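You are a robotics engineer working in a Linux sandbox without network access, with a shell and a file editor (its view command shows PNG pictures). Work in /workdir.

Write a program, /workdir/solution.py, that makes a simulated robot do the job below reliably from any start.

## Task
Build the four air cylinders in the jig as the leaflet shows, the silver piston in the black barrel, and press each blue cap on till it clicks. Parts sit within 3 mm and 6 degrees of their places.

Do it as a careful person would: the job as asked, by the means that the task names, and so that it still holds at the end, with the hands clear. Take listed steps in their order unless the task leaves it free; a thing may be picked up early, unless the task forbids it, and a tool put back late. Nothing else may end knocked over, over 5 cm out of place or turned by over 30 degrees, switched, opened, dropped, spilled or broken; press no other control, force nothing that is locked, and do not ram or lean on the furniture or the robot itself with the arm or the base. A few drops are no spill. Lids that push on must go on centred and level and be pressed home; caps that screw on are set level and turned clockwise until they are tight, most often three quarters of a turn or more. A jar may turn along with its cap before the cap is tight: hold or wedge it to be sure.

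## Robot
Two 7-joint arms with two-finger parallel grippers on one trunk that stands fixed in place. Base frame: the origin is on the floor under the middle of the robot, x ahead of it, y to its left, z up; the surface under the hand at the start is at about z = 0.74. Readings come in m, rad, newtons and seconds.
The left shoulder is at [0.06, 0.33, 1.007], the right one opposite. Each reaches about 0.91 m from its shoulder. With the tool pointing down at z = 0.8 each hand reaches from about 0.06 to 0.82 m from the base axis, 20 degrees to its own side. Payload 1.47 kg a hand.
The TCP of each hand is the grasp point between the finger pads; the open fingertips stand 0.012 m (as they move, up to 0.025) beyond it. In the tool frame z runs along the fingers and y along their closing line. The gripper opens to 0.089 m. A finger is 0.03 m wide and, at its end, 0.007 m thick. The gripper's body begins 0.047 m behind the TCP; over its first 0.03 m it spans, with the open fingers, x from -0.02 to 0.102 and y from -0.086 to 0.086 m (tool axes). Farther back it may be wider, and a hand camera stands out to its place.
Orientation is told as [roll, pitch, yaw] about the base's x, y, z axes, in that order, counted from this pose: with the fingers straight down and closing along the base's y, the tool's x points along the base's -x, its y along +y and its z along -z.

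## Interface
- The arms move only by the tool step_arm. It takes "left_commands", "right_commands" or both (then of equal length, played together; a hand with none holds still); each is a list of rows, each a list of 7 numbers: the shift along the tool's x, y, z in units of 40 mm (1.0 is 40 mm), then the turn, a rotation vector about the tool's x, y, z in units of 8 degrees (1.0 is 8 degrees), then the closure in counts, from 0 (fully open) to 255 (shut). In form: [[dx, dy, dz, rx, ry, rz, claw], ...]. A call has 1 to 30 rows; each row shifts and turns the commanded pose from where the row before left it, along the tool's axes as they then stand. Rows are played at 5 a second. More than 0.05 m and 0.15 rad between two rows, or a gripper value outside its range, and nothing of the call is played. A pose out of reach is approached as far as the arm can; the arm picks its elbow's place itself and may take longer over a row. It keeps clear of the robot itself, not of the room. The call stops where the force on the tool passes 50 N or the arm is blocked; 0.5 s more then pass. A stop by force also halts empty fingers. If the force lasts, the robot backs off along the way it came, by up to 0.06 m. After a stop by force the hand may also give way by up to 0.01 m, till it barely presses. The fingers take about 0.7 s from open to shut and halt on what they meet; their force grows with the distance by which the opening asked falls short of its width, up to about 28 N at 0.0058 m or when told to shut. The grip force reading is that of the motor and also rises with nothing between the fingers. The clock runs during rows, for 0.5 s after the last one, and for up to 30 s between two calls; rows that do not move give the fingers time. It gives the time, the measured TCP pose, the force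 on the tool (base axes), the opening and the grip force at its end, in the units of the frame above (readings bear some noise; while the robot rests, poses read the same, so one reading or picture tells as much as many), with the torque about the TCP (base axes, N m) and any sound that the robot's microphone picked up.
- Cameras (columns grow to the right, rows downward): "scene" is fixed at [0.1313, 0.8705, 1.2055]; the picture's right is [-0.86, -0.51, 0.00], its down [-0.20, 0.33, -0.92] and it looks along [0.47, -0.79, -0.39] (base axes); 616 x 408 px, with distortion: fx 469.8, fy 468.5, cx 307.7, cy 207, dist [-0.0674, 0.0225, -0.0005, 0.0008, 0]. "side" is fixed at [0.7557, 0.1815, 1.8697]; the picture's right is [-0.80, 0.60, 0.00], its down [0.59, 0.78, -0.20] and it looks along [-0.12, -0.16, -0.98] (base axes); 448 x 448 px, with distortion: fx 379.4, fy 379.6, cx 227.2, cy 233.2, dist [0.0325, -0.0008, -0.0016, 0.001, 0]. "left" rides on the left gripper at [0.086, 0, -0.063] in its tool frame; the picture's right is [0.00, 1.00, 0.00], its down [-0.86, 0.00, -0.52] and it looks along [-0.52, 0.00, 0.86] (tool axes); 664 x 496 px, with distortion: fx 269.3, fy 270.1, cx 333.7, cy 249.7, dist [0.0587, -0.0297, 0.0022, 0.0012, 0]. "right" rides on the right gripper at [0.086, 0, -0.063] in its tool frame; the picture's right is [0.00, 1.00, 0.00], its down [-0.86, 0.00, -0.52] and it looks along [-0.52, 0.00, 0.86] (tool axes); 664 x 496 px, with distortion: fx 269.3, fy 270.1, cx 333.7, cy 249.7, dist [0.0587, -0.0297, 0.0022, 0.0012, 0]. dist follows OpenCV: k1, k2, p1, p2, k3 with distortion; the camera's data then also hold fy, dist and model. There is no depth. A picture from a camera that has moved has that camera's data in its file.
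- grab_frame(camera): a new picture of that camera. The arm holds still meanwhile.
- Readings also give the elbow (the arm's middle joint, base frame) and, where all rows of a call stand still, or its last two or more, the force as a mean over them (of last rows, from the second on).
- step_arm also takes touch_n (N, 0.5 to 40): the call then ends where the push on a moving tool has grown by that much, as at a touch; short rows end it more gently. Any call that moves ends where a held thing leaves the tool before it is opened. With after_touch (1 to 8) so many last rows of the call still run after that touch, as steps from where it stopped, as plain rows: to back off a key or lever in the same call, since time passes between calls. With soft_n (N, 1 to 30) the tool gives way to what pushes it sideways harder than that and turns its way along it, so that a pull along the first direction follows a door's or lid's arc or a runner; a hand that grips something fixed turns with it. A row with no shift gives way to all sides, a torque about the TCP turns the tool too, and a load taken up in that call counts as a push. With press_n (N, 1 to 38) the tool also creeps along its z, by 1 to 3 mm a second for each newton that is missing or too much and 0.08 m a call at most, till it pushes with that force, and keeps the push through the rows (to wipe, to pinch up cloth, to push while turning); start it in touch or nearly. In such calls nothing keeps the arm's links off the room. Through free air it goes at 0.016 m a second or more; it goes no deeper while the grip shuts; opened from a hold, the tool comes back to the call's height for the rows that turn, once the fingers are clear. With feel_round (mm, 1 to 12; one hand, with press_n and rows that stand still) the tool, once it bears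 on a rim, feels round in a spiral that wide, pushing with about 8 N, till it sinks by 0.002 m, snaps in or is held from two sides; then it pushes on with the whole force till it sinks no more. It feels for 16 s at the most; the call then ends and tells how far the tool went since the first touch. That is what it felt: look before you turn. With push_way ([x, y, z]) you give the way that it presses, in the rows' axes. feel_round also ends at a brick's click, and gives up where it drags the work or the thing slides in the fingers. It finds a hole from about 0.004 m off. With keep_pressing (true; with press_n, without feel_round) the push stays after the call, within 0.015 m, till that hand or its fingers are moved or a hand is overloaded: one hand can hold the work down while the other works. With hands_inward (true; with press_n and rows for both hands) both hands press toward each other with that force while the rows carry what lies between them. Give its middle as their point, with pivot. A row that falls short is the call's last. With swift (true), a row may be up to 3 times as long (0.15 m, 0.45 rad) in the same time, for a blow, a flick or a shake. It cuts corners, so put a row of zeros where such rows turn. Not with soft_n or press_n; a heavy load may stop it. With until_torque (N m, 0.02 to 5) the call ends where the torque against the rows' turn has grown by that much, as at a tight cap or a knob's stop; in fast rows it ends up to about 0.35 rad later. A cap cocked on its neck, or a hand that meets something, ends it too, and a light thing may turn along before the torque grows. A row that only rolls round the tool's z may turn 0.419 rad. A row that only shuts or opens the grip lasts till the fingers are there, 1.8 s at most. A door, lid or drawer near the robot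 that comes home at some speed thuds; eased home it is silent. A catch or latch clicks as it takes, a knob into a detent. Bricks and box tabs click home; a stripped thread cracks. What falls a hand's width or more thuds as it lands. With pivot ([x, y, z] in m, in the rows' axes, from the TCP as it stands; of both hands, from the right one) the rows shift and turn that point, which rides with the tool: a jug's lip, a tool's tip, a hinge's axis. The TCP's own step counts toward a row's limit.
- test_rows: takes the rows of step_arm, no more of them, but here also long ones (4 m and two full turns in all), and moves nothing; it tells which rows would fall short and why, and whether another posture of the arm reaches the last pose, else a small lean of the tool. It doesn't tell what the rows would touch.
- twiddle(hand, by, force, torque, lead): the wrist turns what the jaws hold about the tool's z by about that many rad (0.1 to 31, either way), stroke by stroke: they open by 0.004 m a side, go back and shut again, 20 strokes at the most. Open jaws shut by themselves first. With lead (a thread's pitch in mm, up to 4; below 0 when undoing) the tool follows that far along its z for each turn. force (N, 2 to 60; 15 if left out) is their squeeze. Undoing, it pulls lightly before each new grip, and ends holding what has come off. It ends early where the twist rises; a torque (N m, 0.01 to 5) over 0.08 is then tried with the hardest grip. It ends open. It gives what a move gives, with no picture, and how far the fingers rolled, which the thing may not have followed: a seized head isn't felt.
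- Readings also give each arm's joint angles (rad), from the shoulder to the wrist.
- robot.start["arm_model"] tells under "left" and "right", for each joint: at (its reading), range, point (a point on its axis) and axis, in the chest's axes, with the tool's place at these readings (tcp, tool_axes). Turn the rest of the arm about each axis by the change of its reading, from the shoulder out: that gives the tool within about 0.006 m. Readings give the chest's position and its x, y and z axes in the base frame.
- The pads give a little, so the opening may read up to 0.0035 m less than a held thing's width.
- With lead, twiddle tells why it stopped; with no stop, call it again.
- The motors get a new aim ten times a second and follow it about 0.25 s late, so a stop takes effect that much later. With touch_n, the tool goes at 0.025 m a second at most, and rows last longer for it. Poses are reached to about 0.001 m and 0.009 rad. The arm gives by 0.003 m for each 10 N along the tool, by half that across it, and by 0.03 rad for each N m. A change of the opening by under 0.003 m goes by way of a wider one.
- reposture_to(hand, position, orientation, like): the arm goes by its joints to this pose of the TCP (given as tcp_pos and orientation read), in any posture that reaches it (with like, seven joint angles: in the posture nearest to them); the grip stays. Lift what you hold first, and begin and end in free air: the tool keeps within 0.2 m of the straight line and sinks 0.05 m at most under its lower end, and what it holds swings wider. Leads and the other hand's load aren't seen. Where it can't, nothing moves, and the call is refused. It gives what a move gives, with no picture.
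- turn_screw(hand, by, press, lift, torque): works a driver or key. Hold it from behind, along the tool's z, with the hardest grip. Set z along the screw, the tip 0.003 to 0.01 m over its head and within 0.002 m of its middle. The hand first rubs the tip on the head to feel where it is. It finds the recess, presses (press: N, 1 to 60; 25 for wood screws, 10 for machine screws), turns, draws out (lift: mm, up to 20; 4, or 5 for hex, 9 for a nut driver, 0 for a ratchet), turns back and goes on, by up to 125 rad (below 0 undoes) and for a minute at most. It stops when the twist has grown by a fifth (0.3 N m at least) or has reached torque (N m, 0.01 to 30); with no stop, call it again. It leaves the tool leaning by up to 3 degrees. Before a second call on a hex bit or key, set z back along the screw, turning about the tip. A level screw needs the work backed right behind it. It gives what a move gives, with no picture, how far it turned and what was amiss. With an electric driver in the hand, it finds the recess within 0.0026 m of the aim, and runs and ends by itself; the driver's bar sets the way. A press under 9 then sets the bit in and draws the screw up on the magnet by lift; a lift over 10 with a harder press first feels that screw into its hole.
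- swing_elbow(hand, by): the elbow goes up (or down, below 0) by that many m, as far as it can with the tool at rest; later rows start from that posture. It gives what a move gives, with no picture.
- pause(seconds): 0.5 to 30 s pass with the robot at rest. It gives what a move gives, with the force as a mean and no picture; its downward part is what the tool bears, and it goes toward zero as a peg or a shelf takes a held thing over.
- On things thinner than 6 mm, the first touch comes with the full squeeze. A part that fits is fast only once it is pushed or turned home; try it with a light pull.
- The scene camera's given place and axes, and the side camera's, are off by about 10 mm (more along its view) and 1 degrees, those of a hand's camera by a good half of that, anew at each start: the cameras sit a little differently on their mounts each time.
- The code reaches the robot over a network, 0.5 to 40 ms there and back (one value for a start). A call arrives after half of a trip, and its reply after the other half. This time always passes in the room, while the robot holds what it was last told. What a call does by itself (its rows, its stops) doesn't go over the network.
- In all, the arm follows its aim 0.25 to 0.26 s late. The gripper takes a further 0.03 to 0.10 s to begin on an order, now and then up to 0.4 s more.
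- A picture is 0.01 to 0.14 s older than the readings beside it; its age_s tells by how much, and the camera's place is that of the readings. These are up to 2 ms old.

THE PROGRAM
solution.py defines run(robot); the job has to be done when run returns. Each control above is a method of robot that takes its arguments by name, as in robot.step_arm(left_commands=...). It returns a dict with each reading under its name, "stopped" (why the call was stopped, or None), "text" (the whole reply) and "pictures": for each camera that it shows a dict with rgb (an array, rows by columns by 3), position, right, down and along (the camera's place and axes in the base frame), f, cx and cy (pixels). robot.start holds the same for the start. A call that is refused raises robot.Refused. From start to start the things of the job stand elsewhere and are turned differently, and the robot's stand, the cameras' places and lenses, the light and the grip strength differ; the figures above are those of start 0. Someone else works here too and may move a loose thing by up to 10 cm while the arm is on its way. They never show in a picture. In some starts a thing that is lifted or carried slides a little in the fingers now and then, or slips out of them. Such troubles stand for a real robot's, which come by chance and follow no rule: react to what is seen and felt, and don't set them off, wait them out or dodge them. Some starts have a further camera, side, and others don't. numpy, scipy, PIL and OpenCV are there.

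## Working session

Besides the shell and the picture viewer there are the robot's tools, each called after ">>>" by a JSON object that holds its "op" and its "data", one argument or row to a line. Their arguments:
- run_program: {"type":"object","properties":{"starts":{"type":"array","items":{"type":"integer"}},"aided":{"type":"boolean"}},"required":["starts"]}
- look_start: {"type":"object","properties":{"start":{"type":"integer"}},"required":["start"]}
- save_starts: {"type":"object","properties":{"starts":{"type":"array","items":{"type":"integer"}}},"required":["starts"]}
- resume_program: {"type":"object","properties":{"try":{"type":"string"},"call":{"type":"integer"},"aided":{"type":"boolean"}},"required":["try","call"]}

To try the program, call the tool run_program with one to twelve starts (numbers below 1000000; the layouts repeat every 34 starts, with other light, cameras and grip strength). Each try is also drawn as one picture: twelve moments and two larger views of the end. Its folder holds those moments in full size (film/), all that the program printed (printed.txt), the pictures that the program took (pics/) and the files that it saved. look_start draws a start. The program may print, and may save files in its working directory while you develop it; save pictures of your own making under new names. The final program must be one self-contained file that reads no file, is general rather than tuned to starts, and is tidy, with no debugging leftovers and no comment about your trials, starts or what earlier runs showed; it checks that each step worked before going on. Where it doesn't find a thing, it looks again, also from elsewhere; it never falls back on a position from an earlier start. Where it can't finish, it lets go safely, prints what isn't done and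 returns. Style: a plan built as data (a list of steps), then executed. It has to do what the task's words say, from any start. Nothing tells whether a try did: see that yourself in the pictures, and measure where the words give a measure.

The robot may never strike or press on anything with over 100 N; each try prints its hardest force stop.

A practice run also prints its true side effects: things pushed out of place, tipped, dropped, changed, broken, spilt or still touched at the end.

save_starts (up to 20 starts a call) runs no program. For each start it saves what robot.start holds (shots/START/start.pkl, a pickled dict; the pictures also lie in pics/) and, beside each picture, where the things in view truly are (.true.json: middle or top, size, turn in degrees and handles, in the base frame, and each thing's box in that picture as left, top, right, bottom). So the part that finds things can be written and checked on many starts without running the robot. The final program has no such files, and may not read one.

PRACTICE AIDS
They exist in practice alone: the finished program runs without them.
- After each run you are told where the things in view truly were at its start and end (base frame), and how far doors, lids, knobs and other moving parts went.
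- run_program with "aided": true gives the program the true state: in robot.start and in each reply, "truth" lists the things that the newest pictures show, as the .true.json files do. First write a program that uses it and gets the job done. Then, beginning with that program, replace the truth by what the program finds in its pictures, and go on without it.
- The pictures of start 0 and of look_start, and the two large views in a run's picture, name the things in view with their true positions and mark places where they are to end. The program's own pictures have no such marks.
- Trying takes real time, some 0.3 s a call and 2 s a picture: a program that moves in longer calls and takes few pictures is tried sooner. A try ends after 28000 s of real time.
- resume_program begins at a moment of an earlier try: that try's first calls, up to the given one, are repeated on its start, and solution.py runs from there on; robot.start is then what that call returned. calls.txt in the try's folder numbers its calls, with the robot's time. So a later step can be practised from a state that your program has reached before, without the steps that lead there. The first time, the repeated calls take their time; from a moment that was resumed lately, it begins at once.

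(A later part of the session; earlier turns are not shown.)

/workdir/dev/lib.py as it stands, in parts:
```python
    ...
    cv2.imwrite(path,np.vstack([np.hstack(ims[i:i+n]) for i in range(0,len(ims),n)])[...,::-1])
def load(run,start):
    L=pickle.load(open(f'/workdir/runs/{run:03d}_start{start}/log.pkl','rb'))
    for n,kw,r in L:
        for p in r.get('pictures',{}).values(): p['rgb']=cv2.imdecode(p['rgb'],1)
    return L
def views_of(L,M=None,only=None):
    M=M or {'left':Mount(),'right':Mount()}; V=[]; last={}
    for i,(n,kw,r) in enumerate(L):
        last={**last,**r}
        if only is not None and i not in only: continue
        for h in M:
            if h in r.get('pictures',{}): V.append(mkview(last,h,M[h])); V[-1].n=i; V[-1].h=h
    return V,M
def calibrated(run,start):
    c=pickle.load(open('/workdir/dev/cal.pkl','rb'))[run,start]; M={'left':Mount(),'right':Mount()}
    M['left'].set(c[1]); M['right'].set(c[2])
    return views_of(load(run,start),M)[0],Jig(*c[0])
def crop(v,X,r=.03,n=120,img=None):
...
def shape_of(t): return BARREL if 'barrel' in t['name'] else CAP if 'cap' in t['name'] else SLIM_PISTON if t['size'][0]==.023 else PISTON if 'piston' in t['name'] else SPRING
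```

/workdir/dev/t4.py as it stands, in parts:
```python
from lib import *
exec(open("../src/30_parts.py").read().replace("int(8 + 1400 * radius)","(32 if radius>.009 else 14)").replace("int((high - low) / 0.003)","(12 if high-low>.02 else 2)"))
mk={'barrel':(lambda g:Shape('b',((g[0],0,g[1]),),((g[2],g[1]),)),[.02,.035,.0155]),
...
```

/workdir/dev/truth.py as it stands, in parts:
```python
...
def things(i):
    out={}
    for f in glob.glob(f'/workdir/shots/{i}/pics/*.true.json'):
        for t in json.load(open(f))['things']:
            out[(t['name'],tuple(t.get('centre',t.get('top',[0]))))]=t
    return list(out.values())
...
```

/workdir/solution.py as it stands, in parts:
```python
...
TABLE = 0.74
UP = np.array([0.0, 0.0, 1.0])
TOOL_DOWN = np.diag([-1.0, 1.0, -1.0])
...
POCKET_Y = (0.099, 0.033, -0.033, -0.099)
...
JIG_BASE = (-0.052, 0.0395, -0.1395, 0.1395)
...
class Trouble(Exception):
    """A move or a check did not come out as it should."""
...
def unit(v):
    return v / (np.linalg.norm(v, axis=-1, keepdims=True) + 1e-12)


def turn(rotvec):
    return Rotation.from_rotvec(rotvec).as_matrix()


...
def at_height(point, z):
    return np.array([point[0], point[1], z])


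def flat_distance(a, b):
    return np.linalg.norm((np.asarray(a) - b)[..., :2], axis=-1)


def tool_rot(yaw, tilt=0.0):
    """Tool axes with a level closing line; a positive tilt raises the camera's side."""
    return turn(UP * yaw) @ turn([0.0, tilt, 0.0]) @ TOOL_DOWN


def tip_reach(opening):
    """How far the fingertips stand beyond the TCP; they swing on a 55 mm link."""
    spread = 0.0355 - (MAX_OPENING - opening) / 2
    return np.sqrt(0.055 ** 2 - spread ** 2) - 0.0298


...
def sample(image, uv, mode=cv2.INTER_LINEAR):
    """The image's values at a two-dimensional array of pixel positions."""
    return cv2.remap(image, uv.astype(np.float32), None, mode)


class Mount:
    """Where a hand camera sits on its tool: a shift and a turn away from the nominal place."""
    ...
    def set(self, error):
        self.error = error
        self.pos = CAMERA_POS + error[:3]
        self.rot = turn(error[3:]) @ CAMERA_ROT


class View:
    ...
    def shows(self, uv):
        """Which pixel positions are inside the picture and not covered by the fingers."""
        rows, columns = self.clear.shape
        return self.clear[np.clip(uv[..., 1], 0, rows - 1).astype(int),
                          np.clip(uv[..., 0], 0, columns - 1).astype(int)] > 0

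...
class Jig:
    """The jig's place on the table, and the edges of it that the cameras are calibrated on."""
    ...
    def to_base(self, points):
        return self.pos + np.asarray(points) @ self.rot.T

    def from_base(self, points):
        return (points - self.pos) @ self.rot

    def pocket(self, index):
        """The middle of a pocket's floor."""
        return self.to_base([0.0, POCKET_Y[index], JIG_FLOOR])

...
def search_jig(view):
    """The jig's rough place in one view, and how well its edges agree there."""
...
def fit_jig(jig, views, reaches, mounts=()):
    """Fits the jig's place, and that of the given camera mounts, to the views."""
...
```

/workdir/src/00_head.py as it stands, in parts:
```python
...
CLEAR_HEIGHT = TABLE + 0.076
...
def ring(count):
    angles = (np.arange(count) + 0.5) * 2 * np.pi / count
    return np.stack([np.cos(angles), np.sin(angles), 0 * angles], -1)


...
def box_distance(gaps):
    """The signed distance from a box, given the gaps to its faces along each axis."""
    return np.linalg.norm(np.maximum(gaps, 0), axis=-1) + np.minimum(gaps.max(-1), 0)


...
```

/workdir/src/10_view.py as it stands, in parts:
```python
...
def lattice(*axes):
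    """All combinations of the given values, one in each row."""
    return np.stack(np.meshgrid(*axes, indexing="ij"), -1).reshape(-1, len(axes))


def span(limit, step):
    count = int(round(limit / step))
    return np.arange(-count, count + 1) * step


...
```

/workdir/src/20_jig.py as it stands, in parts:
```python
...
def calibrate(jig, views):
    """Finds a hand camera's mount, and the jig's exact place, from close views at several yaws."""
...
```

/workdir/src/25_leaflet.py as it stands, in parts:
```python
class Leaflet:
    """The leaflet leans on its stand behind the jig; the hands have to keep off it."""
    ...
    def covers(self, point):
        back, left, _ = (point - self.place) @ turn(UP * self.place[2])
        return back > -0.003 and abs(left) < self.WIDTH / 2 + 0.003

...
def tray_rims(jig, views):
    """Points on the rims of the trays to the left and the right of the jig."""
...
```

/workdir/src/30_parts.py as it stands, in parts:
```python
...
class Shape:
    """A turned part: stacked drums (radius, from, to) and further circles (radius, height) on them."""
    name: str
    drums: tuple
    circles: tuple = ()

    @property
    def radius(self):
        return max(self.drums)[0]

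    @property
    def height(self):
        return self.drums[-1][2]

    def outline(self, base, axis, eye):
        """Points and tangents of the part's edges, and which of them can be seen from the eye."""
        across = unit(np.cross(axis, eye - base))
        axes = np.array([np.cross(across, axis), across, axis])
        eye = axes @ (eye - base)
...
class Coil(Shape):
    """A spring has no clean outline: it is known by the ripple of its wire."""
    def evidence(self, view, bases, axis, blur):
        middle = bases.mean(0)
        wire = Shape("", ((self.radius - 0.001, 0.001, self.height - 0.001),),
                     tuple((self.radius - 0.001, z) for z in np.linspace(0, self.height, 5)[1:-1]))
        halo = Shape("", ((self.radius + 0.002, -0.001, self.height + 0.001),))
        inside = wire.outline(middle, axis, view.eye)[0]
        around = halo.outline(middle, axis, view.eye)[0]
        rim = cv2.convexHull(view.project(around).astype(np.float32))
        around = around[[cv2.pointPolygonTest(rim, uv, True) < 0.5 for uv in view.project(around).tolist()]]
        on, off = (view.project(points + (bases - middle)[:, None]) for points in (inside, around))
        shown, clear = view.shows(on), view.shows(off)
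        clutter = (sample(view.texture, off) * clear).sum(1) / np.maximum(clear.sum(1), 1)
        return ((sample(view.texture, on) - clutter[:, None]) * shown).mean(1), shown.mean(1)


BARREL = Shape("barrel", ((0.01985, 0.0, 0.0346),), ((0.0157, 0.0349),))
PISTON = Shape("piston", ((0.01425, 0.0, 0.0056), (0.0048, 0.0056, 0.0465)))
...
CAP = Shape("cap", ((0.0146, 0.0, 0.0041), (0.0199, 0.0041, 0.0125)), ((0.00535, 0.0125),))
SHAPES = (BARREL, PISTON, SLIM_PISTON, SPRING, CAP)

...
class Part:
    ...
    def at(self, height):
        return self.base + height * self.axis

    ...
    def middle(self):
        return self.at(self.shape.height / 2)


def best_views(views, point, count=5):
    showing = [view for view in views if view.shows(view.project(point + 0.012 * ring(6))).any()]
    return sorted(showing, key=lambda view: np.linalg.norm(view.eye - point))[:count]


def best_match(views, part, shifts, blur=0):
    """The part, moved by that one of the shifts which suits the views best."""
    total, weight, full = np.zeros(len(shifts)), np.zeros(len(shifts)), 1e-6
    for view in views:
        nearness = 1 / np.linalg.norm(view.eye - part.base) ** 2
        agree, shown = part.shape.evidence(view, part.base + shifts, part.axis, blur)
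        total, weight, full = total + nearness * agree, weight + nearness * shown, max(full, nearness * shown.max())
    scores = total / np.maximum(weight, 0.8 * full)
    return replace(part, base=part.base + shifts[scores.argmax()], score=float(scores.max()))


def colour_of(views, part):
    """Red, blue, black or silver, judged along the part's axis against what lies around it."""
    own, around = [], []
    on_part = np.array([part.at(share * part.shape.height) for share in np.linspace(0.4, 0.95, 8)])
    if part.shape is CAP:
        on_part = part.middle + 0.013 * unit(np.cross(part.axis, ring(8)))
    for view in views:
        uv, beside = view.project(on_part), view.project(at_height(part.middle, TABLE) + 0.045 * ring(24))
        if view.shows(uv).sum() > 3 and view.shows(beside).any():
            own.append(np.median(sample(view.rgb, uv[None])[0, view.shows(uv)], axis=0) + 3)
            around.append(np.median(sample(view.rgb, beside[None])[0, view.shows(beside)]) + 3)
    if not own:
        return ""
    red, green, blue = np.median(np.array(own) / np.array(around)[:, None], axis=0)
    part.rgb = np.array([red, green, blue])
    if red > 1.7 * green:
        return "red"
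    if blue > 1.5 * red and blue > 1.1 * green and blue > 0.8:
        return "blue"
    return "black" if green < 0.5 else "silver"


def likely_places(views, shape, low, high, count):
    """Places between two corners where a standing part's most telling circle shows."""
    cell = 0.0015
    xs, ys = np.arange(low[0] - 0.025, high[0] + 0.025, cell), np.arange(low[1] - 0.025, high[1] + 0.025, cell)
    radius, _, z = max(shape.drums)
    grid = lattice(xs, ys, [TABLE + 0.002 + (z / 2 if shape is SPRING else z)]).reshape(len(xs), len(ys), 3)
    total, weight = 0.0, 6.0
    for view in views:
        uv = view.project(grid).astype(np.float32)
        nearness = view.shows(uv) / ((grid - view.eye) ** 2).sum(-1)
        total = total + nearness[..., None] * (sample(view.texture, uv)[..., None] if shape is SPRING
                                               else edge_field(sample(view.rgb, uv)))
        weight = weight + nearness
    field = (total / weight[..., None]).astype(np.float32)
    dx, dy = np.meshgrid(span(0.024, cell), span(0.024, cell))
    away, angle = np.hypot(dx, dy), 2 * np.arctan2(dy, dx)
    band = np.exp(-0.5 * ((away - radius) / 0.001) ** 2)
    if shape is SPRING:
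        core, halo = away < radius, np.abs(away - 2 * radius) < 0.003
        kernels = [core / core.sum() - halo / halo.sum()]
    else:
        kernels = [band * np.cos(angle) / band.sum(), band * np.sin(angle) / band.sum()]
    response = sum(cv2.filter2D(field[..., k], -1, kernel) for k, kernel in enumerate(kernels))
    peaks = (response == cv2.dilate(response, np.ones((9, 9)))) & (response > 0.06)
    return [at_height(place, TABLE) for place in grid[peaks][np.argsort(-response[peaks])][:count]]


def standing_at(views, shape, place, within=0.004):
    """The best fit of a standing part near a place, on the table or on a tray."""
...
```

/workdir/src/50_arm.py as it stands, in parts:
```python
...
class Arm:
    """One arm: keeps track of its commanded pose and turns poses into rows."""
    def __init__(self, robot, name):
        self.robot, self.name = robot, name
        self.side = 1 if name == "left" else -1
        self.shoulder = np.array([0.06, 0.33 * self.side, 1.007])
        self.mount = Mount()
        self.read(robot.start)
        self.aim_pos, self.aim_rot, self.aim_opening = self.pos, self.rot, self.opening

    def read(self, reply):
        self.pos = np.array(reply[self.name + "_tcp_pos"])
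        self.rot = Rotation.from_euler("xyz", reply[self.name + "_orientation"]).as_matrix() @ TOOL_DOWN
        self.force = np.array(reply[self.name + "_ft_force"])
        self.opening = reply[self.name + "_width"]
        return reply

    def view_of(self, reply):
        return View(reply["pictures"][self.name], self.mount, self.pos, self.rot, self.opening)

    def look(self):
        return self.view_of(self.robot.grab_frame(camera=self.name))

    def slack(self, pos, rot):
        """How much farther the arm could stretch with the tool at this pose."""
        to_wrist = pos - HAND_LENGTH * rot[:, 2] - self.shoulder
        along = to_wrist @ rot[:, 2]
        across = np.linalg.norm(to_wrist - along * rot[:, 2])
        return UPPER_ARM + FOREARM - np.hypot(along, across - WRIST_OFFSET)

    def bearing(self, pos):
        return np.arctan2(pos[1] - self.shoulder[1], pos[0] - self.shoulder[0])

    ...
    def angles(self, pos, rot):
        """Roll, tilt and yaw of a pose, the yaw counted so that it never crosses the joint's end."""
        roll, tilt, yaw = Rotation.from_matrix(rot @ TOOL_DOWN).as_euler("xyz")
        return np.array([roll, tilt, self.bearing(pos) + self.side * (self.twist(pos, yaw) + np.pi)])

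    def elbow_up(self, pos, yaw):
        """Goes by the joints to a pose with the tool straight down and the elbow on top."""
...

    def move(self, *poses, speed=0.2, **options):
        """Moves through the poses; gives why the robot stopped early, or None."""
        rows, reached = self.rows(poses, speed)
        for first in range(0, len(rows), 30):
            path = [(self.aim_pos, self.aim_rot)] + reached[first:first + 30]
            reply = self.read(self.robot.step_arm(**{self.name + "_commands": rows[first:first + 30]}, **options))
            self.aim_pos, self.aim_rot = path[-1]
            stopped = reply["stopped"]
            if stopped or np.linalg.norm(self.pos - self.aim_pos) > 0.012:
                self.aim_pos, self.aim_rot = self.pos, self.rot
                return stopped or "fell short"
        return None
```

```bash
cd /workdir && python3 - <<'E'
def sub(path,a,b):
    s=open(path).read(); assert a in s,(path,a); open(path,'w').write(s.replace(a,b))
p='src/30_parts.py'
sub(p,'''    drums: tuple
    circles: tuple = ()
''','''    drums: tuple
    circles: tuple = ()
    colours: tuple = ()
    usual_score: float = 1.0
    grip_width: float = 0.0
    grip_height: float = 0.0  # where the fingers hold it to move it about
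    tip_height: float = 0.0  # where the fingertips end when it is gripped for the jig
''')
s=open(p).read()
a=s.index('BARREL = Shape'); b=s.index('SHAPES = ')
s=s[:a]+'''BARREL = Shape("barrel", ((0.01985, 0.0, 0.0346),), ((0.0157, 0.0349),), ("red", "silver", "black"),
               usual_score=0.64, grip_width=0.0397, grip_height=0.024, tip_height=0.015)
PISTON = Shape("piston", ((0.01425, 0.0, 0.0056), (0.0048, 0.0056, 0.0465)), (), ("black",),
               usual_score=0.64, grip_width=0.0096, grip_height=0.031, tip_height=0.0335)
SLIM_PISTON = replace(PISTON, drums=((0.0111, 0.0, 0.0056), PISTON.drums[1]), colours=("silver",), usual_score=0.52)
SPRING = Coil("spring", ((0.0082, 0.0, 0.019),), (), ("silver", "black"),
              usual_score=0.42, grip_width=0.0165, grip_height=0.011, tip_height=0.009)
CAP = Shape("cap", ((0.0146, 0.0, 0.0041), (0.0199, 0.0041, 0.0125)), ((0.00535, 0.0125),), ("blue",),
            usual_score=0.72, grip_width=0.0398, grip_height=0.0083, tip_height=0.005)
'''+s[b:]
s=s.replace("score=float(scores.max()))","score=float(scores.max()) / part.shape.usual_score)")
s=s.replace("    part.rgb = np.array([red, green, blue])\n","    part.rgb = np.array([red, green, blue])  # DBG\n")
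s=s.replace("blue > 1.5 * red and blue > 1.1 * green and blue > 0.8","blue > 1.4 * red and blue > 0.97 * green and blue > 0.8")
s=s.replace("own.append(np.median(sample(view.rgb, uv[None])[0, view.shows(uv)], axis=0) + 3)","own.append(np.percentile(sample(view.rgb, uv[None])[0, view.shows(uv)], 40, axis=0) + 3)")
s=s.replace('''    if part.shape is CAP:
        on_part = part.middle + 0.013 * unit(np.cross(part.axis, ring(8)))''','''    if part.shape in (BARREL, CAP):
        on_part = part.at(0.7 * part.shape.height) + 0.013 * ring(12) @ part.rot.T''')
s=s.replace('''        halo = Shape("", ((self.radius + 0.002, -0.001, self.height + 0.001),))''','''        margin = max(0.002, 4.5 * np.linalg.norm(view.eye - middle) / view.lens["f"])
        halo = Shape("", ((self.radius + margin, -margin / 2, self.height + margin / 2),))''')
s=s.replace('''        return self.at(self.shape.height / 2)
''','''        return self.at(self.shape.height / 2)

    @property
    def lean(self):
        return np.arccos(np.clip(self.axis[2], -1, 1))

    @property
    def rot(self):
        """The part's axes; the second one is level."""
        return turn(UP * np.arctan2(self.axis[1], self.axis[0])) @ turn([0.0, self.lean, 0.0])

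    def surface(self):
        points = [radius * ring(int(4 + 1000 * radius)) + UP * z for radius, low, high in self.shape.drums
                  for z in np.linspace(low, high + 0.001, int((high - low) / 0.012) + 2)]
        return self.base + np.vstack(points) @ self.rot.T
''')
open(p,'w').write(s)

p='src/50_arm.py'
s=open(p).read()
a=s.index('    def move(')
s=s[:a]+'''    def move(self, *poses, speed=0.2, **options):
        """Moves through the poses; gives why the robot stopped early, or None."""
        rows, reached = self.rows(poses, speed)
        for first in range(0, len(rows), 30):
            start = self.aim_pos
            reply = self.read(self.robot.step_arm(**{self.name + "_commands": rows[first:first + 30]}, **options))
            self.aim_pos, self.aim_rot = reached[first:first + 30][-1]
            stopped = reply["stopped"]
            if stopped and "row's line" in stopped:
                way = unit(self.aim_pos - start)
                self.aim_pos = start + way * ((self.pos - start) @ way)
                return stopped
            if stopped or np.linalg.norm(self.pos - self.aim_pos) > 0.012:
                self.aim_pos, self.aim_rot = self.pos, self.rot
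                return stopped or "fell short"
        return None

    def shift(self, by, **options):
        return self.move((self.aim_pos + by, self.aim_rot), **options)

    def grip(self, opening):
        self.aim_opening = opening
        self.shift(0 * UP)

    def settle(self, pos, rot):
        """Takes out the last millimetres of error, in the posture that the arm has."""
        try:
            orientation = Rotation.from_matrix(rot @ TOOL_DOWN).as_euler("xyz").tolist()
            self.read(self.robot.reposture_to(hand=self.name, position=pos.tolist(), orientation=orientation, like=self.joints))
            self.aim_pos, self.aim_rot = pos, rot
        except self.robot.Refused:
            print("settle refused")  # DBG
            self.move((pos, rot))


'''
s=s.replace('''        self.opening = reply[self.name + "_width"]
''','''        self.opening = reply[self.name + "_width"]
        self.joints = list(reply[self.name + "_joint angles"])
        self.report = reply["text"]
''')
s=s.replace('''        self.mount = Mount()
''','''        self.rest = np.array([0.35, 0.42 * self.side, 0.99])
        self.mount = Mount()
        self.held = None
''')
open(p,'w').write(s)
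E
cat > src/40_bench.py <<'E'
# ---------------------------------------------------------------- the bench

class Bench:
    """All that is known to stand on the table."""

    def __init__(self, jig, views):
        self.jig, self.leaflet = jig, Leaflet(jig, views)
        self.fixtures = np.vstack([jig.surface(), self.leaflet.surface()] + tray_rims(jig, views))
        self.loose = []
        self.built = [[] for _ in POCKET_Y]

    def obstacles(self, near, without=None):
        parts = [part for part in sum(self.built, self.loose) if part is not without]
        points = np.vstack([self.fixtures] + [part.surface() for part in parts])
        return points[flat_distance(points, near) < 0.25]

    def open_ground(self, place):
        x, y, _ = self.jig.from_base(place)
        return not (self.leaflet.covers(place) or (JIG_BASE[0] < x < JIG_BASE[1] and abs(y) < JIG_BASE[3])
                    or (abs(x) < 0.012 and abs(y) < JIG_BASE[3] + 0.02))

    def take_stock(self, views, low, high, count):
        """Adds the standing parts that the views show between two corners."""
        found = [standing_at(views, shape, place) for shape in SHAPES
                 for place in list(filter(self.open_ground, likely_places(views, shape, low, high)))[:count]]
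        for part in sorted(found, key=lambda fit: (fit.shape is SPRING, -fit.score)):
            free = all(flat_distance(part.middle, other.middle) > part.shape.radius + other.shape.radius for other in self.loose)
            if free and part.score > 0.55 and part.colour in part.shape.colours:
                self.loose.append(part)
                print("found", part, part.base.round(4), round(part.score, 2), part.rgb.round(2))  # DBG


E
sed -i 's/def likely_places(views, shape, low, high, count):/def likely_places(views, shape, low, high):/; s/\[np.argsort(-response\[peaks\])\]\[:count\]\]/[np.argsort(-response[peaks])]]/' src/30_parts.py
cat > src/60_grasp.py <<'E'
# ---------------------------------------------------------------- grasps

def hand_boxes(opening, width):
    """Low and high corners of boxes round one half of the hand, as it shuts from opening to width."""
    tip, inner, outer = tip_reach(width), width / 2, opening / 2
    return np.array([
        [[-0.015, inner, tip - 0.014], [0.015, outer + 0.009, tip]],
        [[-0.015, inner, tip - 0.036], [0.015, outer + 0.013, tip - 0.014]],
        [[-0.019, inner, tip - 0.05], [0.019, outer + 0.024, tip - 0.036]],
        [[-0.02, inner, -0.047], [0.02, outer + 0.042, tip - 0.05]],
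        [[-0.022, 0.0, -0.077], [0.022, 0.086, -0.047]],
        [[0.022, 0.0, -0.11], [0.112, 0.055, -0.047]],
        [[-0.05, 0.0, -0.3], [0.05, 0.07, -0.077]]])


def hand_corners(pos, rot, opening, width):
    corners = np.vstack([lattice(*box.T) for box in hand_boxes(opening, width)])
    return pos + np.vstack([corners, corners * [1, -1, 1]]) @ rot.T


def hand_room(points, pos, rot, opening, width):
    """The gap between the hand and the nearest of the points; the body is given extra room."""
    local = ((points - pos) @ rot)[:, None]
    local[..., 1] = np.abs(local[..., 1])
    boxes = hand_boxes(opening, width)
    gaps = box_distance(np.maximum(boxes[:, 0] - local, local - boxes[:, 1]))
    return (gaps - [0, 0, 0.001, 0.003, 0.005, 0.005, 0.01]).min(initial=1.0)


@dataclass
class Grasp:
    """A pose of a hand at a part; the tilt is counted from the part's axis."""
    arm: Arm
    pos: np.ndarray
    rot: np.ndarray
    tilt: float
    opening: float
    cost: float = 0.0


def rated(grasp, width, points):
    """The grasp with its cost, or None where the hand has no room or the arm can't get there."""
    arm, pos, rot = grasp.arm, grasp.pos, grasp.rot
    if not arm.reaches(pos, rot) or hand_corners(pos, rot, grasp.opening, width)[:, 2].min() < TABLE + 0.001:
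        return None
    room = hand_room(points, pos, rot, grasp.opening, width)
    if room < 0.0005:
        return None
    twist = arm.twist(pos, arm.angles(pos, rot)[2])
    cost = (0.012 / min(room, 0.012) + 4 * abs(grasp.tilt) + 0.2 * abs(twist + 1.0)
            + 30 * max(0.04 - arm.slack(pos, rot), 0) - 40 * (grasp.opening - width))
    return replace(grasp, cost=cost)


def grasps_on(bench, arm, part, for_jig):
    """All ways to grip the part, the best first. For the jig it is held straight, by its top."""
    shape, points = part.shape, bench.obstacles(part.base, without=part)
    tip, options = tip_reach(shape.grip_width), []
    tilts = [0.0] if for_jig else np.arange(-6, 8) * 0.125
    for yaw, tilt, gap in lattice(np.arange(24) * np.pi / 12, tilts, [0.016, 0.009]):
        rot = part.rot @ tool_rot(yaw, tilt)
        if for_jig:
            pos = part.at(shape.tip_height + tip)
        else:
            grip = part.at(shape.grip_height)
            bite = np.clip((grip[2] - part.surface()[:, 2].min() - 0.002) / 1.41, 0.004, 0.01)
            pos = grip - rot @ [(bite - 0.015) * np.clip(rot[2, 0] / 0.3, -1, 1), 0, tip - bite]
        options.append(rated(Grasp(arm, pos, rot, tilt, shape.grip_width + gap), shape.grip_width, points))
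    return sorted(filter(None, options), key=lambda grasp: grasp.cost)


E
python3 - <<'E'
p='/workdir/src/50_arm.py'
s=open(p).read()
s=s.replace('''    def bearing(self, pos):''','''    def reaches(self, pos, rot):
        return (self.slack(pos, rot) > 0.012 and self.side * pos[1] > -0.17 and rot[2, 2] < -0.42
                and abs(self.twist(pos, self.angles(pos, rot)[2])) < 2.75)

    def bearing(self, pos):''')
open(p,'w').write(s)
E
cat > src/70_builder.py <<'E'
# ---------------------------------------------------------------- the work

@dataclass(frozen=True)
class Step:
    """One part that goes into one pocket."""
    pocket: int
    shape: Shape
    colour: str = ""

    def __str__(self):
        return f"{self.colour} {self.shape.name} in pocket {self.pocket + 1}".strip()

    def wants(self, part):
        return part.shape is self.shape and self.colour in ("", part.colour)


CYLINDERS = (("red", PISTON, "black"), ("silver", PISTON, "black"),
             ("black", SLIM_PISTON, "silver"), ("red", PISTON, "black"))
PLAN = ([Step(pocket, BARREL, colour) for pocket, (colour, _, _) in enumerate(CYLINDERS)]
        + [Step(pocket, piston, colour) for pocket, (_, piston, colour) in enumerate(CYLINDERS)]
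        + [Step(pocket, SPRING) for pocket in range(4)]
        + [Step(pocket, CAP, "blue") for pocket in range(4)])

# Poses to look from, in the jig's frame and for the left hand: x, y, z, yaw, tilt.
FAR_LOOKS = ((0.12, 0.44, 0.21, 1.1, 0.1), (0.12, 0.25, 0.21, 1.1, 0.1), (0.10, 0.06, 0.21, 1.3, 0.0))
JIG_LOOKS = ((0.0, 0.07, 0.12, 1.3, -0.25), (0.0, 0.03, 0.10, 0.2, 0.0), (0.0, 0.06, 0.13, 2.6, 0.25))
NEAR_LOOKS = ((-0.1, 0.06, 0.21, 1.8, 0.0), (-0.1, 0.25, 0.21, 1.8, 0.0), (-0.1, 0.45, 0.21, 1.8, 0.0))

ROD = Shape("rod", ((0.0048, 0.034, 0.0465),), usual_score=0.5)
BARREL_FLOOR = 0.003


class Builder:
    def __init__(self, robot):
        self.robot = robot
        self.arms = [Arm(robot, "left"), Arm(robot, "right")]
        self.jig = self.bench = None

    def survey(self):
        score, self.jig = max((search_jig(arm.view_of(self.robot.start)) for arm in self.arms), key=lambda found: found[0])
        for arm in self.arms[::-1]:
            arm.elbow_up(arm.rest, arm.side * np.pi / 2)
        views = []
        for arm in self.arms[::-1]:
            far, close, near = ([self.look_from(arm, *pose) for pose in poses] for poses in (FAR_LOOKS, JIG_LOOKS, NEAR_LOOKS))
            share = calibrate(self.jig, close)
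            print("calibrated", arm.name, share)  # DBG
            views += far + close + near
        share = fit_jig(self.jig, [view for view in views if flat_distance(view.tool_pos, self.jig.pos) < 0.2],
                        (3, 2, 1.5, 1.5), [arm.mount for arm in self.arms])
        print("jig", self.jig.pos, share)  # DBG
        self.bench = Bench(self.jig, views)
        self.bench.take_stock(views, self.jig.pos - [0.33, 0.62, 0], self.jig.pos + [0.4, 0.62, 0], 20)

    def look_from(self, arm, x, y, z, yaw, tilt):
        pos, rot = self.jig.to_base([x, y * arm.side, z]), tool_rot(yaw * arm.side, tilt)
        self.make_way(arm)
        pos = self.within_reach(arm, pos, rot)
        arm.move(*[(pos, rot)] * 3, speed=0.24)
        return arm.look()

    @staticmethod
    def within_reach(arm, pos, rot):
        while arm.slack(pos, rot) < 0.025:
            pos = pos - 0.005 * unit(at_height(pos - arm.shoulder, 0))
        return pos

    def make_way(self, arm):
        for other in self.arms:
            if other is not arm and np.linalg.norm(other.pos - other.rest) > 0.02:
                self.travel(other, other.rest, tool_rot(other.side * np.pi / 2), alone=False)

    def clear_height(self, arm, rot):
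        """The TCP height at which the hand and its load pass over everything on the table."""
        lowest = hand_corners(0 * UP, rot, arm.aim_opening, 0.02)[:, 2].min()
        if arm.held:
            lowest = min(lowest, (arm.held.surface() @ rot[2]).min())
        return CLEAR_HEIGHT - lowest

    def travel(self, arm, pos, rot, alone=True):
        """Goes up, over and to the pose; the hand turns only where it is well clear of the leaflet."""
        if alone:
            self.make_way(arm)
        level = max(self.clear_height(arm, arm.aim_rot), self.clear_height(arm, rot))
        ends = []
        for end in (arm.aim_pos, pos):
            above = at_height(end, max(end[2], level))
            inner = self.within_reach(arm, np.minimum(above, [self.jig.pos[0] + 0.1, 9, 9]), TOOL_DOWN)
            ends.append((at_height(end, max(end[2], self.clear_height(arm, arm.aim_rot))), inner))
        poses = [(ends[0][0], arm.aim_rot), (ends[0][1], arm.aim_rot), (ends[1][1], rot), (pos, rot)]
        stopped = arm.move(*poses)
        if stopped:
            raise Trouble(f"the {arm.name} arm stopped: {stopped}")

    def hover(self, arm, pos, rot):
        pos = at_height(pos, max(pos[2], self.clear_height(arm, rot)))
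        self.travel(arm, pos, rot)
        arm.settle(pos, rot)
        return arm.look()

    def jig_rot(self, arm):
        return tool_rot(arm.side * np.pi / 2)

    def choose(self, step):
        """The part and the grasp to go on with, and whether that leads straight to the jig."""
        options = []
        over = at_height(self.jig.pocket(step.pocket), CLEAR_HEIGHT + 0.06)
        parts = [part for part in self.bench.loose if step.wants(part)]
        for direct in (True, False):
            for part in parts:
                for arm in self.arms:
                    if not direct or (part.lean < 0.05 and arm.reaches(over, self.jig_rot(arm))):
                        for grasp in grasps_on(self.bench, arm, part, direct)[:1]:
                            options.append((grasp.cost + 6 * flat_distance(part.base, over) - 3 * min(part.score, 0.9), part, grasp, direct))
            if options:
                return min(options, key=lambda option: option[0])[1:]
        raise Trouble(f"no way to get at a part for the {step}")

    def pick(self, part, grasp):
        arm = grasp.arm
        arm.aim_opening = grasp.opening
        view = self.hover(arm, grasp.pos, grasp.rot)
        seen = best_match([view], part, lattice(span(0.006, 0.001), span(0.006, 0.001), [0]), blur=1.5)
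        seen = best_match([view], seen, lattice(span(0.001, 0.00025), span(0.001, 0.00025), [0]))
        print(" hover", self.robot.n, arm.name, part, colour_of([view], seen), seen.rgb.round(2), round(seen.score, 2), ((seen.base - part.base) * 1000).round(1), "tilt", grasp.tilt, "cost", round(grasp.cost, 1))  # DBG
        self.bench.loose.remove(part)
        if seen.score < 0.4:
            views = [view] + [self.hover(arm, self.within_reach(arm, at_height(np.minimum(part.base, [self.jig.pos[0] + 0.1, 9, 9]), TABLE + 0.2), TOOL_DOWN), tool_rot(arm.side * yaw)) for yaw in (1.0, 2.4)]
            self.bench.take_stock(views, part.base - 0.13, part.base + 0.13, 6)
            raise Trouble("not there")
        pos = grasp.pos + seen.base - part.base
        arm.move((at_height(pos, arm.aim_pos[2]), grasp.rot))
        if arm.move((pos, grasp.rot), speed=0.05, touch_n=6):
            print("  touched", ((arm.pos - pos) * 1000).round(1))  # DBG
            self.bench.loose.append(seen)
            raise Trouble("touched")
        before = arm.pos  # DBG
        arm.grip(0.0)
        print("  gripped", ((before - pos) @ grasp.rot * 1000).round(1), ((arm.pos - pos) @ grasp.rot * 1000).round(1), arm.opening, arm.force)  # DBG
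        arm.held = replace(seen, base=(seen.base - arm.pos) @ arm.rot * [1, 0, 1], axis=unit(seen.axis @ arm.rot * [1, 0, 1]))
        arm.look()  # DBG
        if abs(arm.opening + 0.001 - part.shape.grip_width) > 0.004:
            raise Trouble("missed")

    def in_hand(self, arm, view):
        held = replace(arm.held, base=arm.pos + arm.rot @ arm.held.base, axis=arm.rot @ arm.held.axis)
        fit = best_match([view], held, lattice(span(0.004, 0.00025), span(0.002, 0.00025), [0]) @ arm.rot.T)  # DBG
        print("  in hand", self.robot.n, round(fit.score, 2), ((fit.base - held.base) @ arm.rot * 1000).round(2), arm.opening)  # DBG
        self.robot.mark(held=(held.base, held.axis, SHAPES.index(held.shape)))  # DBG
        return held

    def set_down(self, arm, grasp):
        shape, options = arm.held.shape, []
        spots = lattice(self.jig.pos[0] + np.arange(-0.2, -0.09, 0.02), span(0.1, 0.02), [TABLE])
        spots = sorted(spots, key=lambda spot: 0.1 * abs(spot[1]) - min(flat_distance(self.bench.obstacles(spot), spot).min(initial=1), 0.08))
        for spot in spots[:8]:
            for yaw in np.arange(24) * np.pi / 12:
                rot = tool_rot(yaw, grasp.tilt)
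                options.append(rated(replace(grasp, pos=spot - rot @ arm.held.base, rot=rot), shape.grip_width, self.bench.obstacles(spot)))
        down = min(filter(None, options), key=lambda option: option.cost)
        self.in_hand(arm, self.hover(arm, down.pos, down.rot))
        arm.move((down.pos + 0.02 * UP, down.rot), speed=0.1)
        arm.move((down.pos - 0.005 * UP, down.rot), speed=0.015, touch_n=4)
        print("  set down", ((arm.pos - down.pos) * 1000).round(1))  # DBG
        self.bench.loose.append(replace(arm.held, base=at_height(arm.pos + arm.rot @ arm.held.base, TABLE), axis=UP))
        self.release(arm)

    def release(self, arm):
        arm.grip(arm.held.shape.grip_width + 0.011)
        arm.held = None

    def insert(self, arm, step):
        stack, shape = self.bench.built[step.pocket], step.shape
        floor = self.jig.pocket(step.pocket)
        seat = {BARREL: 0.0, SPRING: 0.035 + 0.002 - SPRING.tip_height, CAP: 0.031}.get(shape, BARREL_FLOOR)
        top = {BARREL: 0.009, SPRING: 0.051, CAP: 0.051}.get(shape, 0.035)
        target = at_height(stack[:2][-1].base if stack else floor, floor[2] + seat)
        rot = self.jig_rot(arm)
        pos = target - rot @ arm.held.base
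        self.in_hand(arm, self.hover(arm, pos, rot))
        arm.move((pos + (top - seat + 0.01) * UP, rot), speed=0.06)
        print("  above", ((arm.pos + arm.rot @ arm.held.base - target) * 1000).round(1))  # DBG
        stopped = arm.move((pos - (0.0 if shape is SPRING else 0.004) * UP, rot), speed=0.012, touch_n=7)
        print("  down", self.robot.n, bool(stopped), ((arm.pos + arm.rot @ arm.held.base - target) * 1000).round(1), arm.force, "click" in arm.report)  # DBG
        arm.look()  # DBG
        placed = replace(arm.held, base=target, axis=UP)
        self.release(arm)
        if shape is CAP:
            arm.shift(0.02 * UP)
            arm.grip(0.016)
            press = target + (0.0125 + tip_reach(0.016)) * UP
            arm.move((at_height(press, arm.aim_pos[2]), rot))
            arm.move((press - 0.005 * UP, rot), speed=0.012, touch_n=4)
            for force in (5, 12, 20, 28, 36, 5):
                arm.move(*[(arm.aim_pos, rot)] * 8, press_n=force)
                print("  press", force, ((arm.pos - press) * 1000).round(1), arm.force, "click" in arm.report)  # DBG
        view = self.hover(arm, pos, rot)
        probe = placed if shape in (BARREL, CAP) else replace(placed, shape=ROD, base=at_height(target, floor[2] + BARREL_FLOOR))
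        views = [view, self.hover(arm, pos - 0.07 * rot[:, 0], rot)]
        fit = best_match(views, probe, lattice(span(0.002, 0.00025), span(0.002, 0.00025), span(0.002, 0.0005)))
        print("  placed", self.robot.n, round(fit.score, 2), ((fit.base - probe.base) * 1000).round(2))  # DBG
        stack.append(replace(placed, base=at_height(fit.base, target[2])))

    def carry_out(self, step):
        for _ in range(4):
            try:
                part, grasp, direct = self.choose(step)
                self.pick(part, grasp)
                if direct:
                    self.insert(grasp.arm, step)
                    return True
                self.set_down(grasp.arm, grasp)
            except Trouble as trouble:
                print(f"{step}: {trouble}")
                for arm in self.arms:
                    if arm.held:
                        print(arm.report)  # DBG
                        arm.look()  # DBG
                        self.release(arm)
        return False


E
cat > src/90_run.py <<'E'
def run(robot):
    builder = Builder(robot)
    robot.builder = builder  # DBG
    builder.survey()
    failed = []
    for step in PLAN:
        print(step, robot.clock)  # DBG
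        if any(step.pocket == other.pocket for other in failed) or not builder.carry_out(step):
            failed.append(step)
    builder.make_way(None)
    print("Not done: " + "; ".join(map(str, failed)) if failed else "All four cylinders are built.")
E
cat > dev/rec.py <<'E'


import pickle, time, traceback
class Recorder:
    def __init__(self, robot):
        self._r=robot; self.start=robot.start; self.Refused=robot.Refused; self.log=[('start',{},self._pack(robot.start))]; self.n=0; self.clock=0; self.builder=None
    def _pack(self,r):
        r=dict(r); r['pictures']={c:{**p,'rgb':cv2.imencode('.png',p['rgb'])[1]} for c,p in r.get('pictures',{}).items()}
        return r
    def mark(self,**kw): self.log[-1][2].update(kw)
    def __getattr__(self,name):
        f=getattr(self._r,name)
        def call(**kw):
            self.n+=1
            try: r=f(**kw)
            except self.Refused as e:
                self.log.append((name,kw,{'refused':str(e)})); print('REFUSED',self.n,name,e); raise
            self.log.append((name,kw,self._pack(r))); self.last=r; self.clock=r.get('clock',self.clock)
            return r
        return call
    def save(self):
        b=self.builder
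        if b and b.jig: self.log[0][2]['cal']=((*b.jig.pos[:2],b.jig.yaw),b.arms[0].mount.error,b.arms[1].mount.error)
        pickle.dump(self.log,open('log.pkl','wb'))
E
cat > dev/tail.py <<'E'
_run=run
def run(robot):
    np.set_printoptions(suppress=True,linewidth=200)
    robot=Recorder(robot); err=''
    try: _run(robot)
    except Exception: err=traceback.format_exc(); print(err)
    finally: robot.save(); print(' '*1600,err[-300:],robot.n,robot.clock)
E
cat > dev/build.sh <<'E'
#!/bin/bash
# usage: build.sh [tail.py]
cd /workdir
if [ -z "$1" ]; then cat src/*.py | grep -v '# DBG' > solution.py; else cat src/*.py dev/rec.py dev/$1 > solution.py; fi
python3 -m py_compile solution.py && wc -l solution.py; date
E
python3 - <<'E'
p='/workdir/dev/lib.py'
s=open(p).read()
s=s.replace('''    c=pickle.load(open('/workdir/dev/cal.pkl','rb'))[run,start]; M={'left':Mount(),'right':Mount()}
    M['left'].set(c[1]); M['right'].set(c[2])
    return views_of(load(run,start),M)[0],Jig(*c[0])''','''    L=load(run,start,only); c=L[0][2].get('cal') or pickle.load(open('/workdir/dev/cal.pkl','rb'))[run,start]; M={'left':Mount(),'right':Mount()}
    M['left'].set(c[1]); M['right'].set(c[2])
    return views_of(L,M,only)[0],Jig(*c[0])''').replace('def calibrated(run,start):','def calibrated(run,start,only=None):')
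s=s.replace('def load(run,start):','def load(run,start,only=None):').replace('''    for n,kw,r in L:
        for p''','''    for i,(n,kw,r) in enumerate(L):
        if only is not None and i not in only: continue
        for p''')
open(p,'w').write(s)
E
cd dev; cat > t9.py <<'E'
from lib import *
class R:
    Refused=Exception
for run,st in [(5,0),(6,1),(6,12),(6,16),(6,21)]:
    V,jig=calibrated(run,st); V=V[2:]; t=time.time(); R.start=load(run,st,[])[0][2]
    b=Builder(R); b.jig=jig
    import io,contextlib
    with contextlib.redirect_stdout(io.StringIO()):
        b.bench=Bench(jig,V); b.bench.take_stock(V,jig.pos-[.33,.62,0],jig.pos+[.4,.62,0],20)
    T=things(st); t=time.time()-t
    print(st,round(t),'miss',[(t['name'],t['centre']) for t in T if not any(p.shape is shape_of(t) and flat_distance(p.base,t['centre'])<.004 for p in b.bench.loose)],
      'extra',[(str(p),p.base,round(p.score,2)) for p in b.bench.loose if not any(p.shape is shape_of(t) and flat_distance(p.base,t['centre'])<.004 for t in T)])
    print('  ',[(str(p),round(p.score,2),round(float(p.rgb[1]),2)) for p in b.bench.loose if p.colour in('black','silver')])
    t=time.time(); o=[]
    for s in PLAN:
        try: p,g,d=b.choose(s); b.bench.loose.remove(p); o.append((g.arm.name[0],d,float(g.tilt),round(float(g.cost),1)))
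        except Trouble as e: o.append(str(e))
    print('  ',o,time.time()-t)
E
python3 t9.py
```

```text
0 18 miss [] extra [('silver spring', array([0.2124, 0.641 , 0.744 ]), 1.24)]
   [('black barrel', 1.04, 0.24), ('black piston', 1.03, 0.31), ('silver piston', 0.97, 0.81), ('black piston', 0.94, 0.33), ('black piston', 0.89, 0.3), ('silver barrel', 0.77, 1.07), ('silver spring', 1.31, 0.72), ('silver spring', 1.24, 1.27), ('silver spring', 1.23, 1.0), ('silver spring', 1.08, 0.91), ('black spring', 1.04, 0.46)]
   [('l', True, 0.0, 0.5), ('r', True, 0.0, 0.4), ('l', True, 0.0, 0.4), ('r', True, 0.0, 1.0), ('l', True, 0.0, 0.4), ('r', True, 0.0, 1.0), ('r', True, 0.0, 0.4), ('l', False, 0.25, 1.5), ('l', True, 0.0, 0.4), ('l', True, 0.0, 0.4), ('r', True, 0.0, 0.4), ('l', True, 0.0, 0.4), ('l', True, 0.0, 0.4), ('l', True, 0.0, 0.5), ('l', True, 0.0, 0.5), ('l', False, -0.375, 2.7)] 1.721623420715332
1 8 miss [] extra [('silver spring', array([0.427 , 0.0465, 0.74  ]), 0.6), ('silver spring', array([ 0.5105, -0.5665,  0.74  ]), 0.56), ('silver spring', array([ 0.511 , -0.3535,  0.74  ]), 0.55)]
   [('black piston', 1.09, 0.34), ('black barrel', 1.08, 0.18), ('black piston', 1.04, 0.28), ('black piston', 1.02, 0.31), ('silver piston', 0.87, 0.85), ('silver barrel', 0.84, 0.77), ('silver spring', 1.45, 0.66), ('silver spring', 1.23, 0.65), ('silver spring', 1.03, 0.73), ('silver spring', 0.89, 0.88), ('silver spring', 0.6, 0.93), ('silver spring', 0.56, 0.77), ('silver spring', 0.55, 1.0)]
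   [('l', True, 0.0, 0.6), ('r', True, 0.0, 0.4), ('r', True, 0.0, 0.5), ('r', True, 0.0, 0.4), ('l', True, 0.0, 0.4), ('r', True, 0.0, 0.4), ('r', True, 0.0, 0.4), ('r', False, 0.375, 1.9), ('r', True, 0.0, 0.6), ('r', True, 0.0, 0.9), ('r', True, 0.0, 1.4), ('r', True, 0.0, 2.4), ('r', True, 0.0, 0.4), ('r', True, 0.0, 0.4), ('r', True, 0.0, 0.4), ('r', True, 0.0, 0.8)] 1.8951315879821777
12 9 miss [] extra []
   [('black piston', 1.04, 0.27), ('silver piston', 1.03, 0.84), ('black piston', 0.94, 0.34), ('black piston', 0.92, 0.25), ('silver barrel', 0.92, 0.93), ('black barrel', 0.9, 0.25), ('silver spring', 1.22, 1.02), ('silver spring', 1.08, 0.96), ('silver spring', 0.98, 0.93), ('silver spring', 0.91, 0.83)]
   [('r', True, 0.0, 0.4), ('r', True, 0.0, 0.4), ('r', True, 0.0, 0.4), ('l', False, 0.875, 4.0), ('l', True, 0.0, 0.4), ('l', True, 0.0, 0.4), ('r', True, 0.0, 0.4), ('r', True, 0.0, 0.4), ('l', True, 0.0, 0.4), ('r', True, 0.0, 0.4), ('r', True, 0.0, 1.7), ('l', False, -0.375, 13.2), ('l', True, 0.0, 0.6), ('r', True, 0.0, 0.4), ('r', True, 0.0, 0.4), ('r', False, 0.25, 1.5)] 1.9874815940856934
16 9 miss [('piston rod', [0.627, -0.005, 0.764])] extra [('black piston', array([ 0.6509, -0.0755,  0.74  ]), 0.66), ('silver spring', array([0.5364, 0.3585, 0.744 ]), 0.65), ('silver spring', array([ 0.9969, -0.262 ,  0.744 ]), 0.65)]
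   [('black barrel', 1.12, 0.25), ('black piston', 1.08, 0.2), ('black piston', 1.01, 0.24), ('silver piston', 0.92, 0.81), ('silver barrel', 0.9, 0.88), ('black piston', 0.66, 0.46), ('silver spring', 1.2, 0.87), ('silver spring', 1.17, 1.08), ('silver spring', 1.07, 0.75), ('silver spring', 0.95, 1.25), ('silver spring', 0.65, 0.71), ('silver spring', 0.65, 0.91)]
   [('l', True, 0.0, 0.6), ('r', True, 0.0, 1.1), ('l', True, 0.0, 0.4), ('r', True, 0.0, 0.4), ('l', True, 0.0, 0.4), ('r', True, 0.0, 0.4), ('r', True, 0.0, 0.4), ('l', True, 0.0, 0.4), ('r', True, 0.0, 0.4), ('r', True, 0.0, 1.2), ('r', True, 0.0, 0.4), ('l', True, 0.0, 2.4), ('r', True, 0.0, 0.4), ('l', True, 0.0, 0.4), ('l', True, 0.0, 0.7), ('r', False, 0.5, 2.6)] 1.3309707641601562
21 10 miss [] extra [('silver spring', array([0.5118, 0.3526, 0.74  ]), 0.63), ('silver spring', array([ 0.4953, -0.2579,  0.74  ]), 0.6), ('silver spring', array([0.7248, 0.3546, 0.74  ]), 0.59), ('silver spring', array([0.5113, 0.5666, 0.74  ]), 0.55), ('silver spring', array([ 0.4913, -0.1479,  0.74  ]), 0.55)]
   [('black barrel', 1.09, 0.22), ('black piston', 1.08, 0.27), ('black piston', 1.07, 0.24), ('silver piston', 1.06, 0.9), ('black piston', 1.02, 0.31), ('silver barrel', 0.89, 0.9), ('silver spring', 1.62, 1.02), ('silver spring', 1.54, 1.24), ('silver spring', 1.29, 0.8), ('silver spring', 1.29, 0.8), ('silver spring', 0.63, 0.89), ('silver spring', 0.6, 0.76), ('silver spring', 0.59, 0.96), ('silver spring', 0.55, 0.69), ('silver spring', 0.55, 0.79)]
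   [('l', True, 0.0, 0.4), ('r', False, 0.125, 1.0), ('l', True, 0.0, 0.4), ('r', False, 0.625, 3.2), ('l', True, 0.0, 0.4), ('l', True, 0.0, 0.4), ('l', True, 0.0, 0.4), ('r', False, 0.25, 1.5), ('l', True, 0.0, 0.6), ('l', True, 0.0, 0.4), ('r', True, 0.0, 0.4), ('l', True, 0.0, 0.4), ('l', True, 0.0, 0.4), ('r', False, 0.0, 0.6), ('l', False, -0.375, 3.3), ('l', False, 0.75, 3.4)] 5.0777623653411865
```

```bash
cd /workdir && sed -i 's/usual_score=0.42/usual_score=0.5/' src/30_parts.py && sed -i 's/- \[0.33, 0.62, 0\], self.jig.pos + \[0.4, 0.62, 0\]/- [0.28, 0.56, 0], self.jig.pos + [0.36, 0.56, 0]/' src/70_builder.py && dev/build.sh tail.py
```

```text
1098 solution.py
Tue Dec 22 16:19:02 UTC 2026
```

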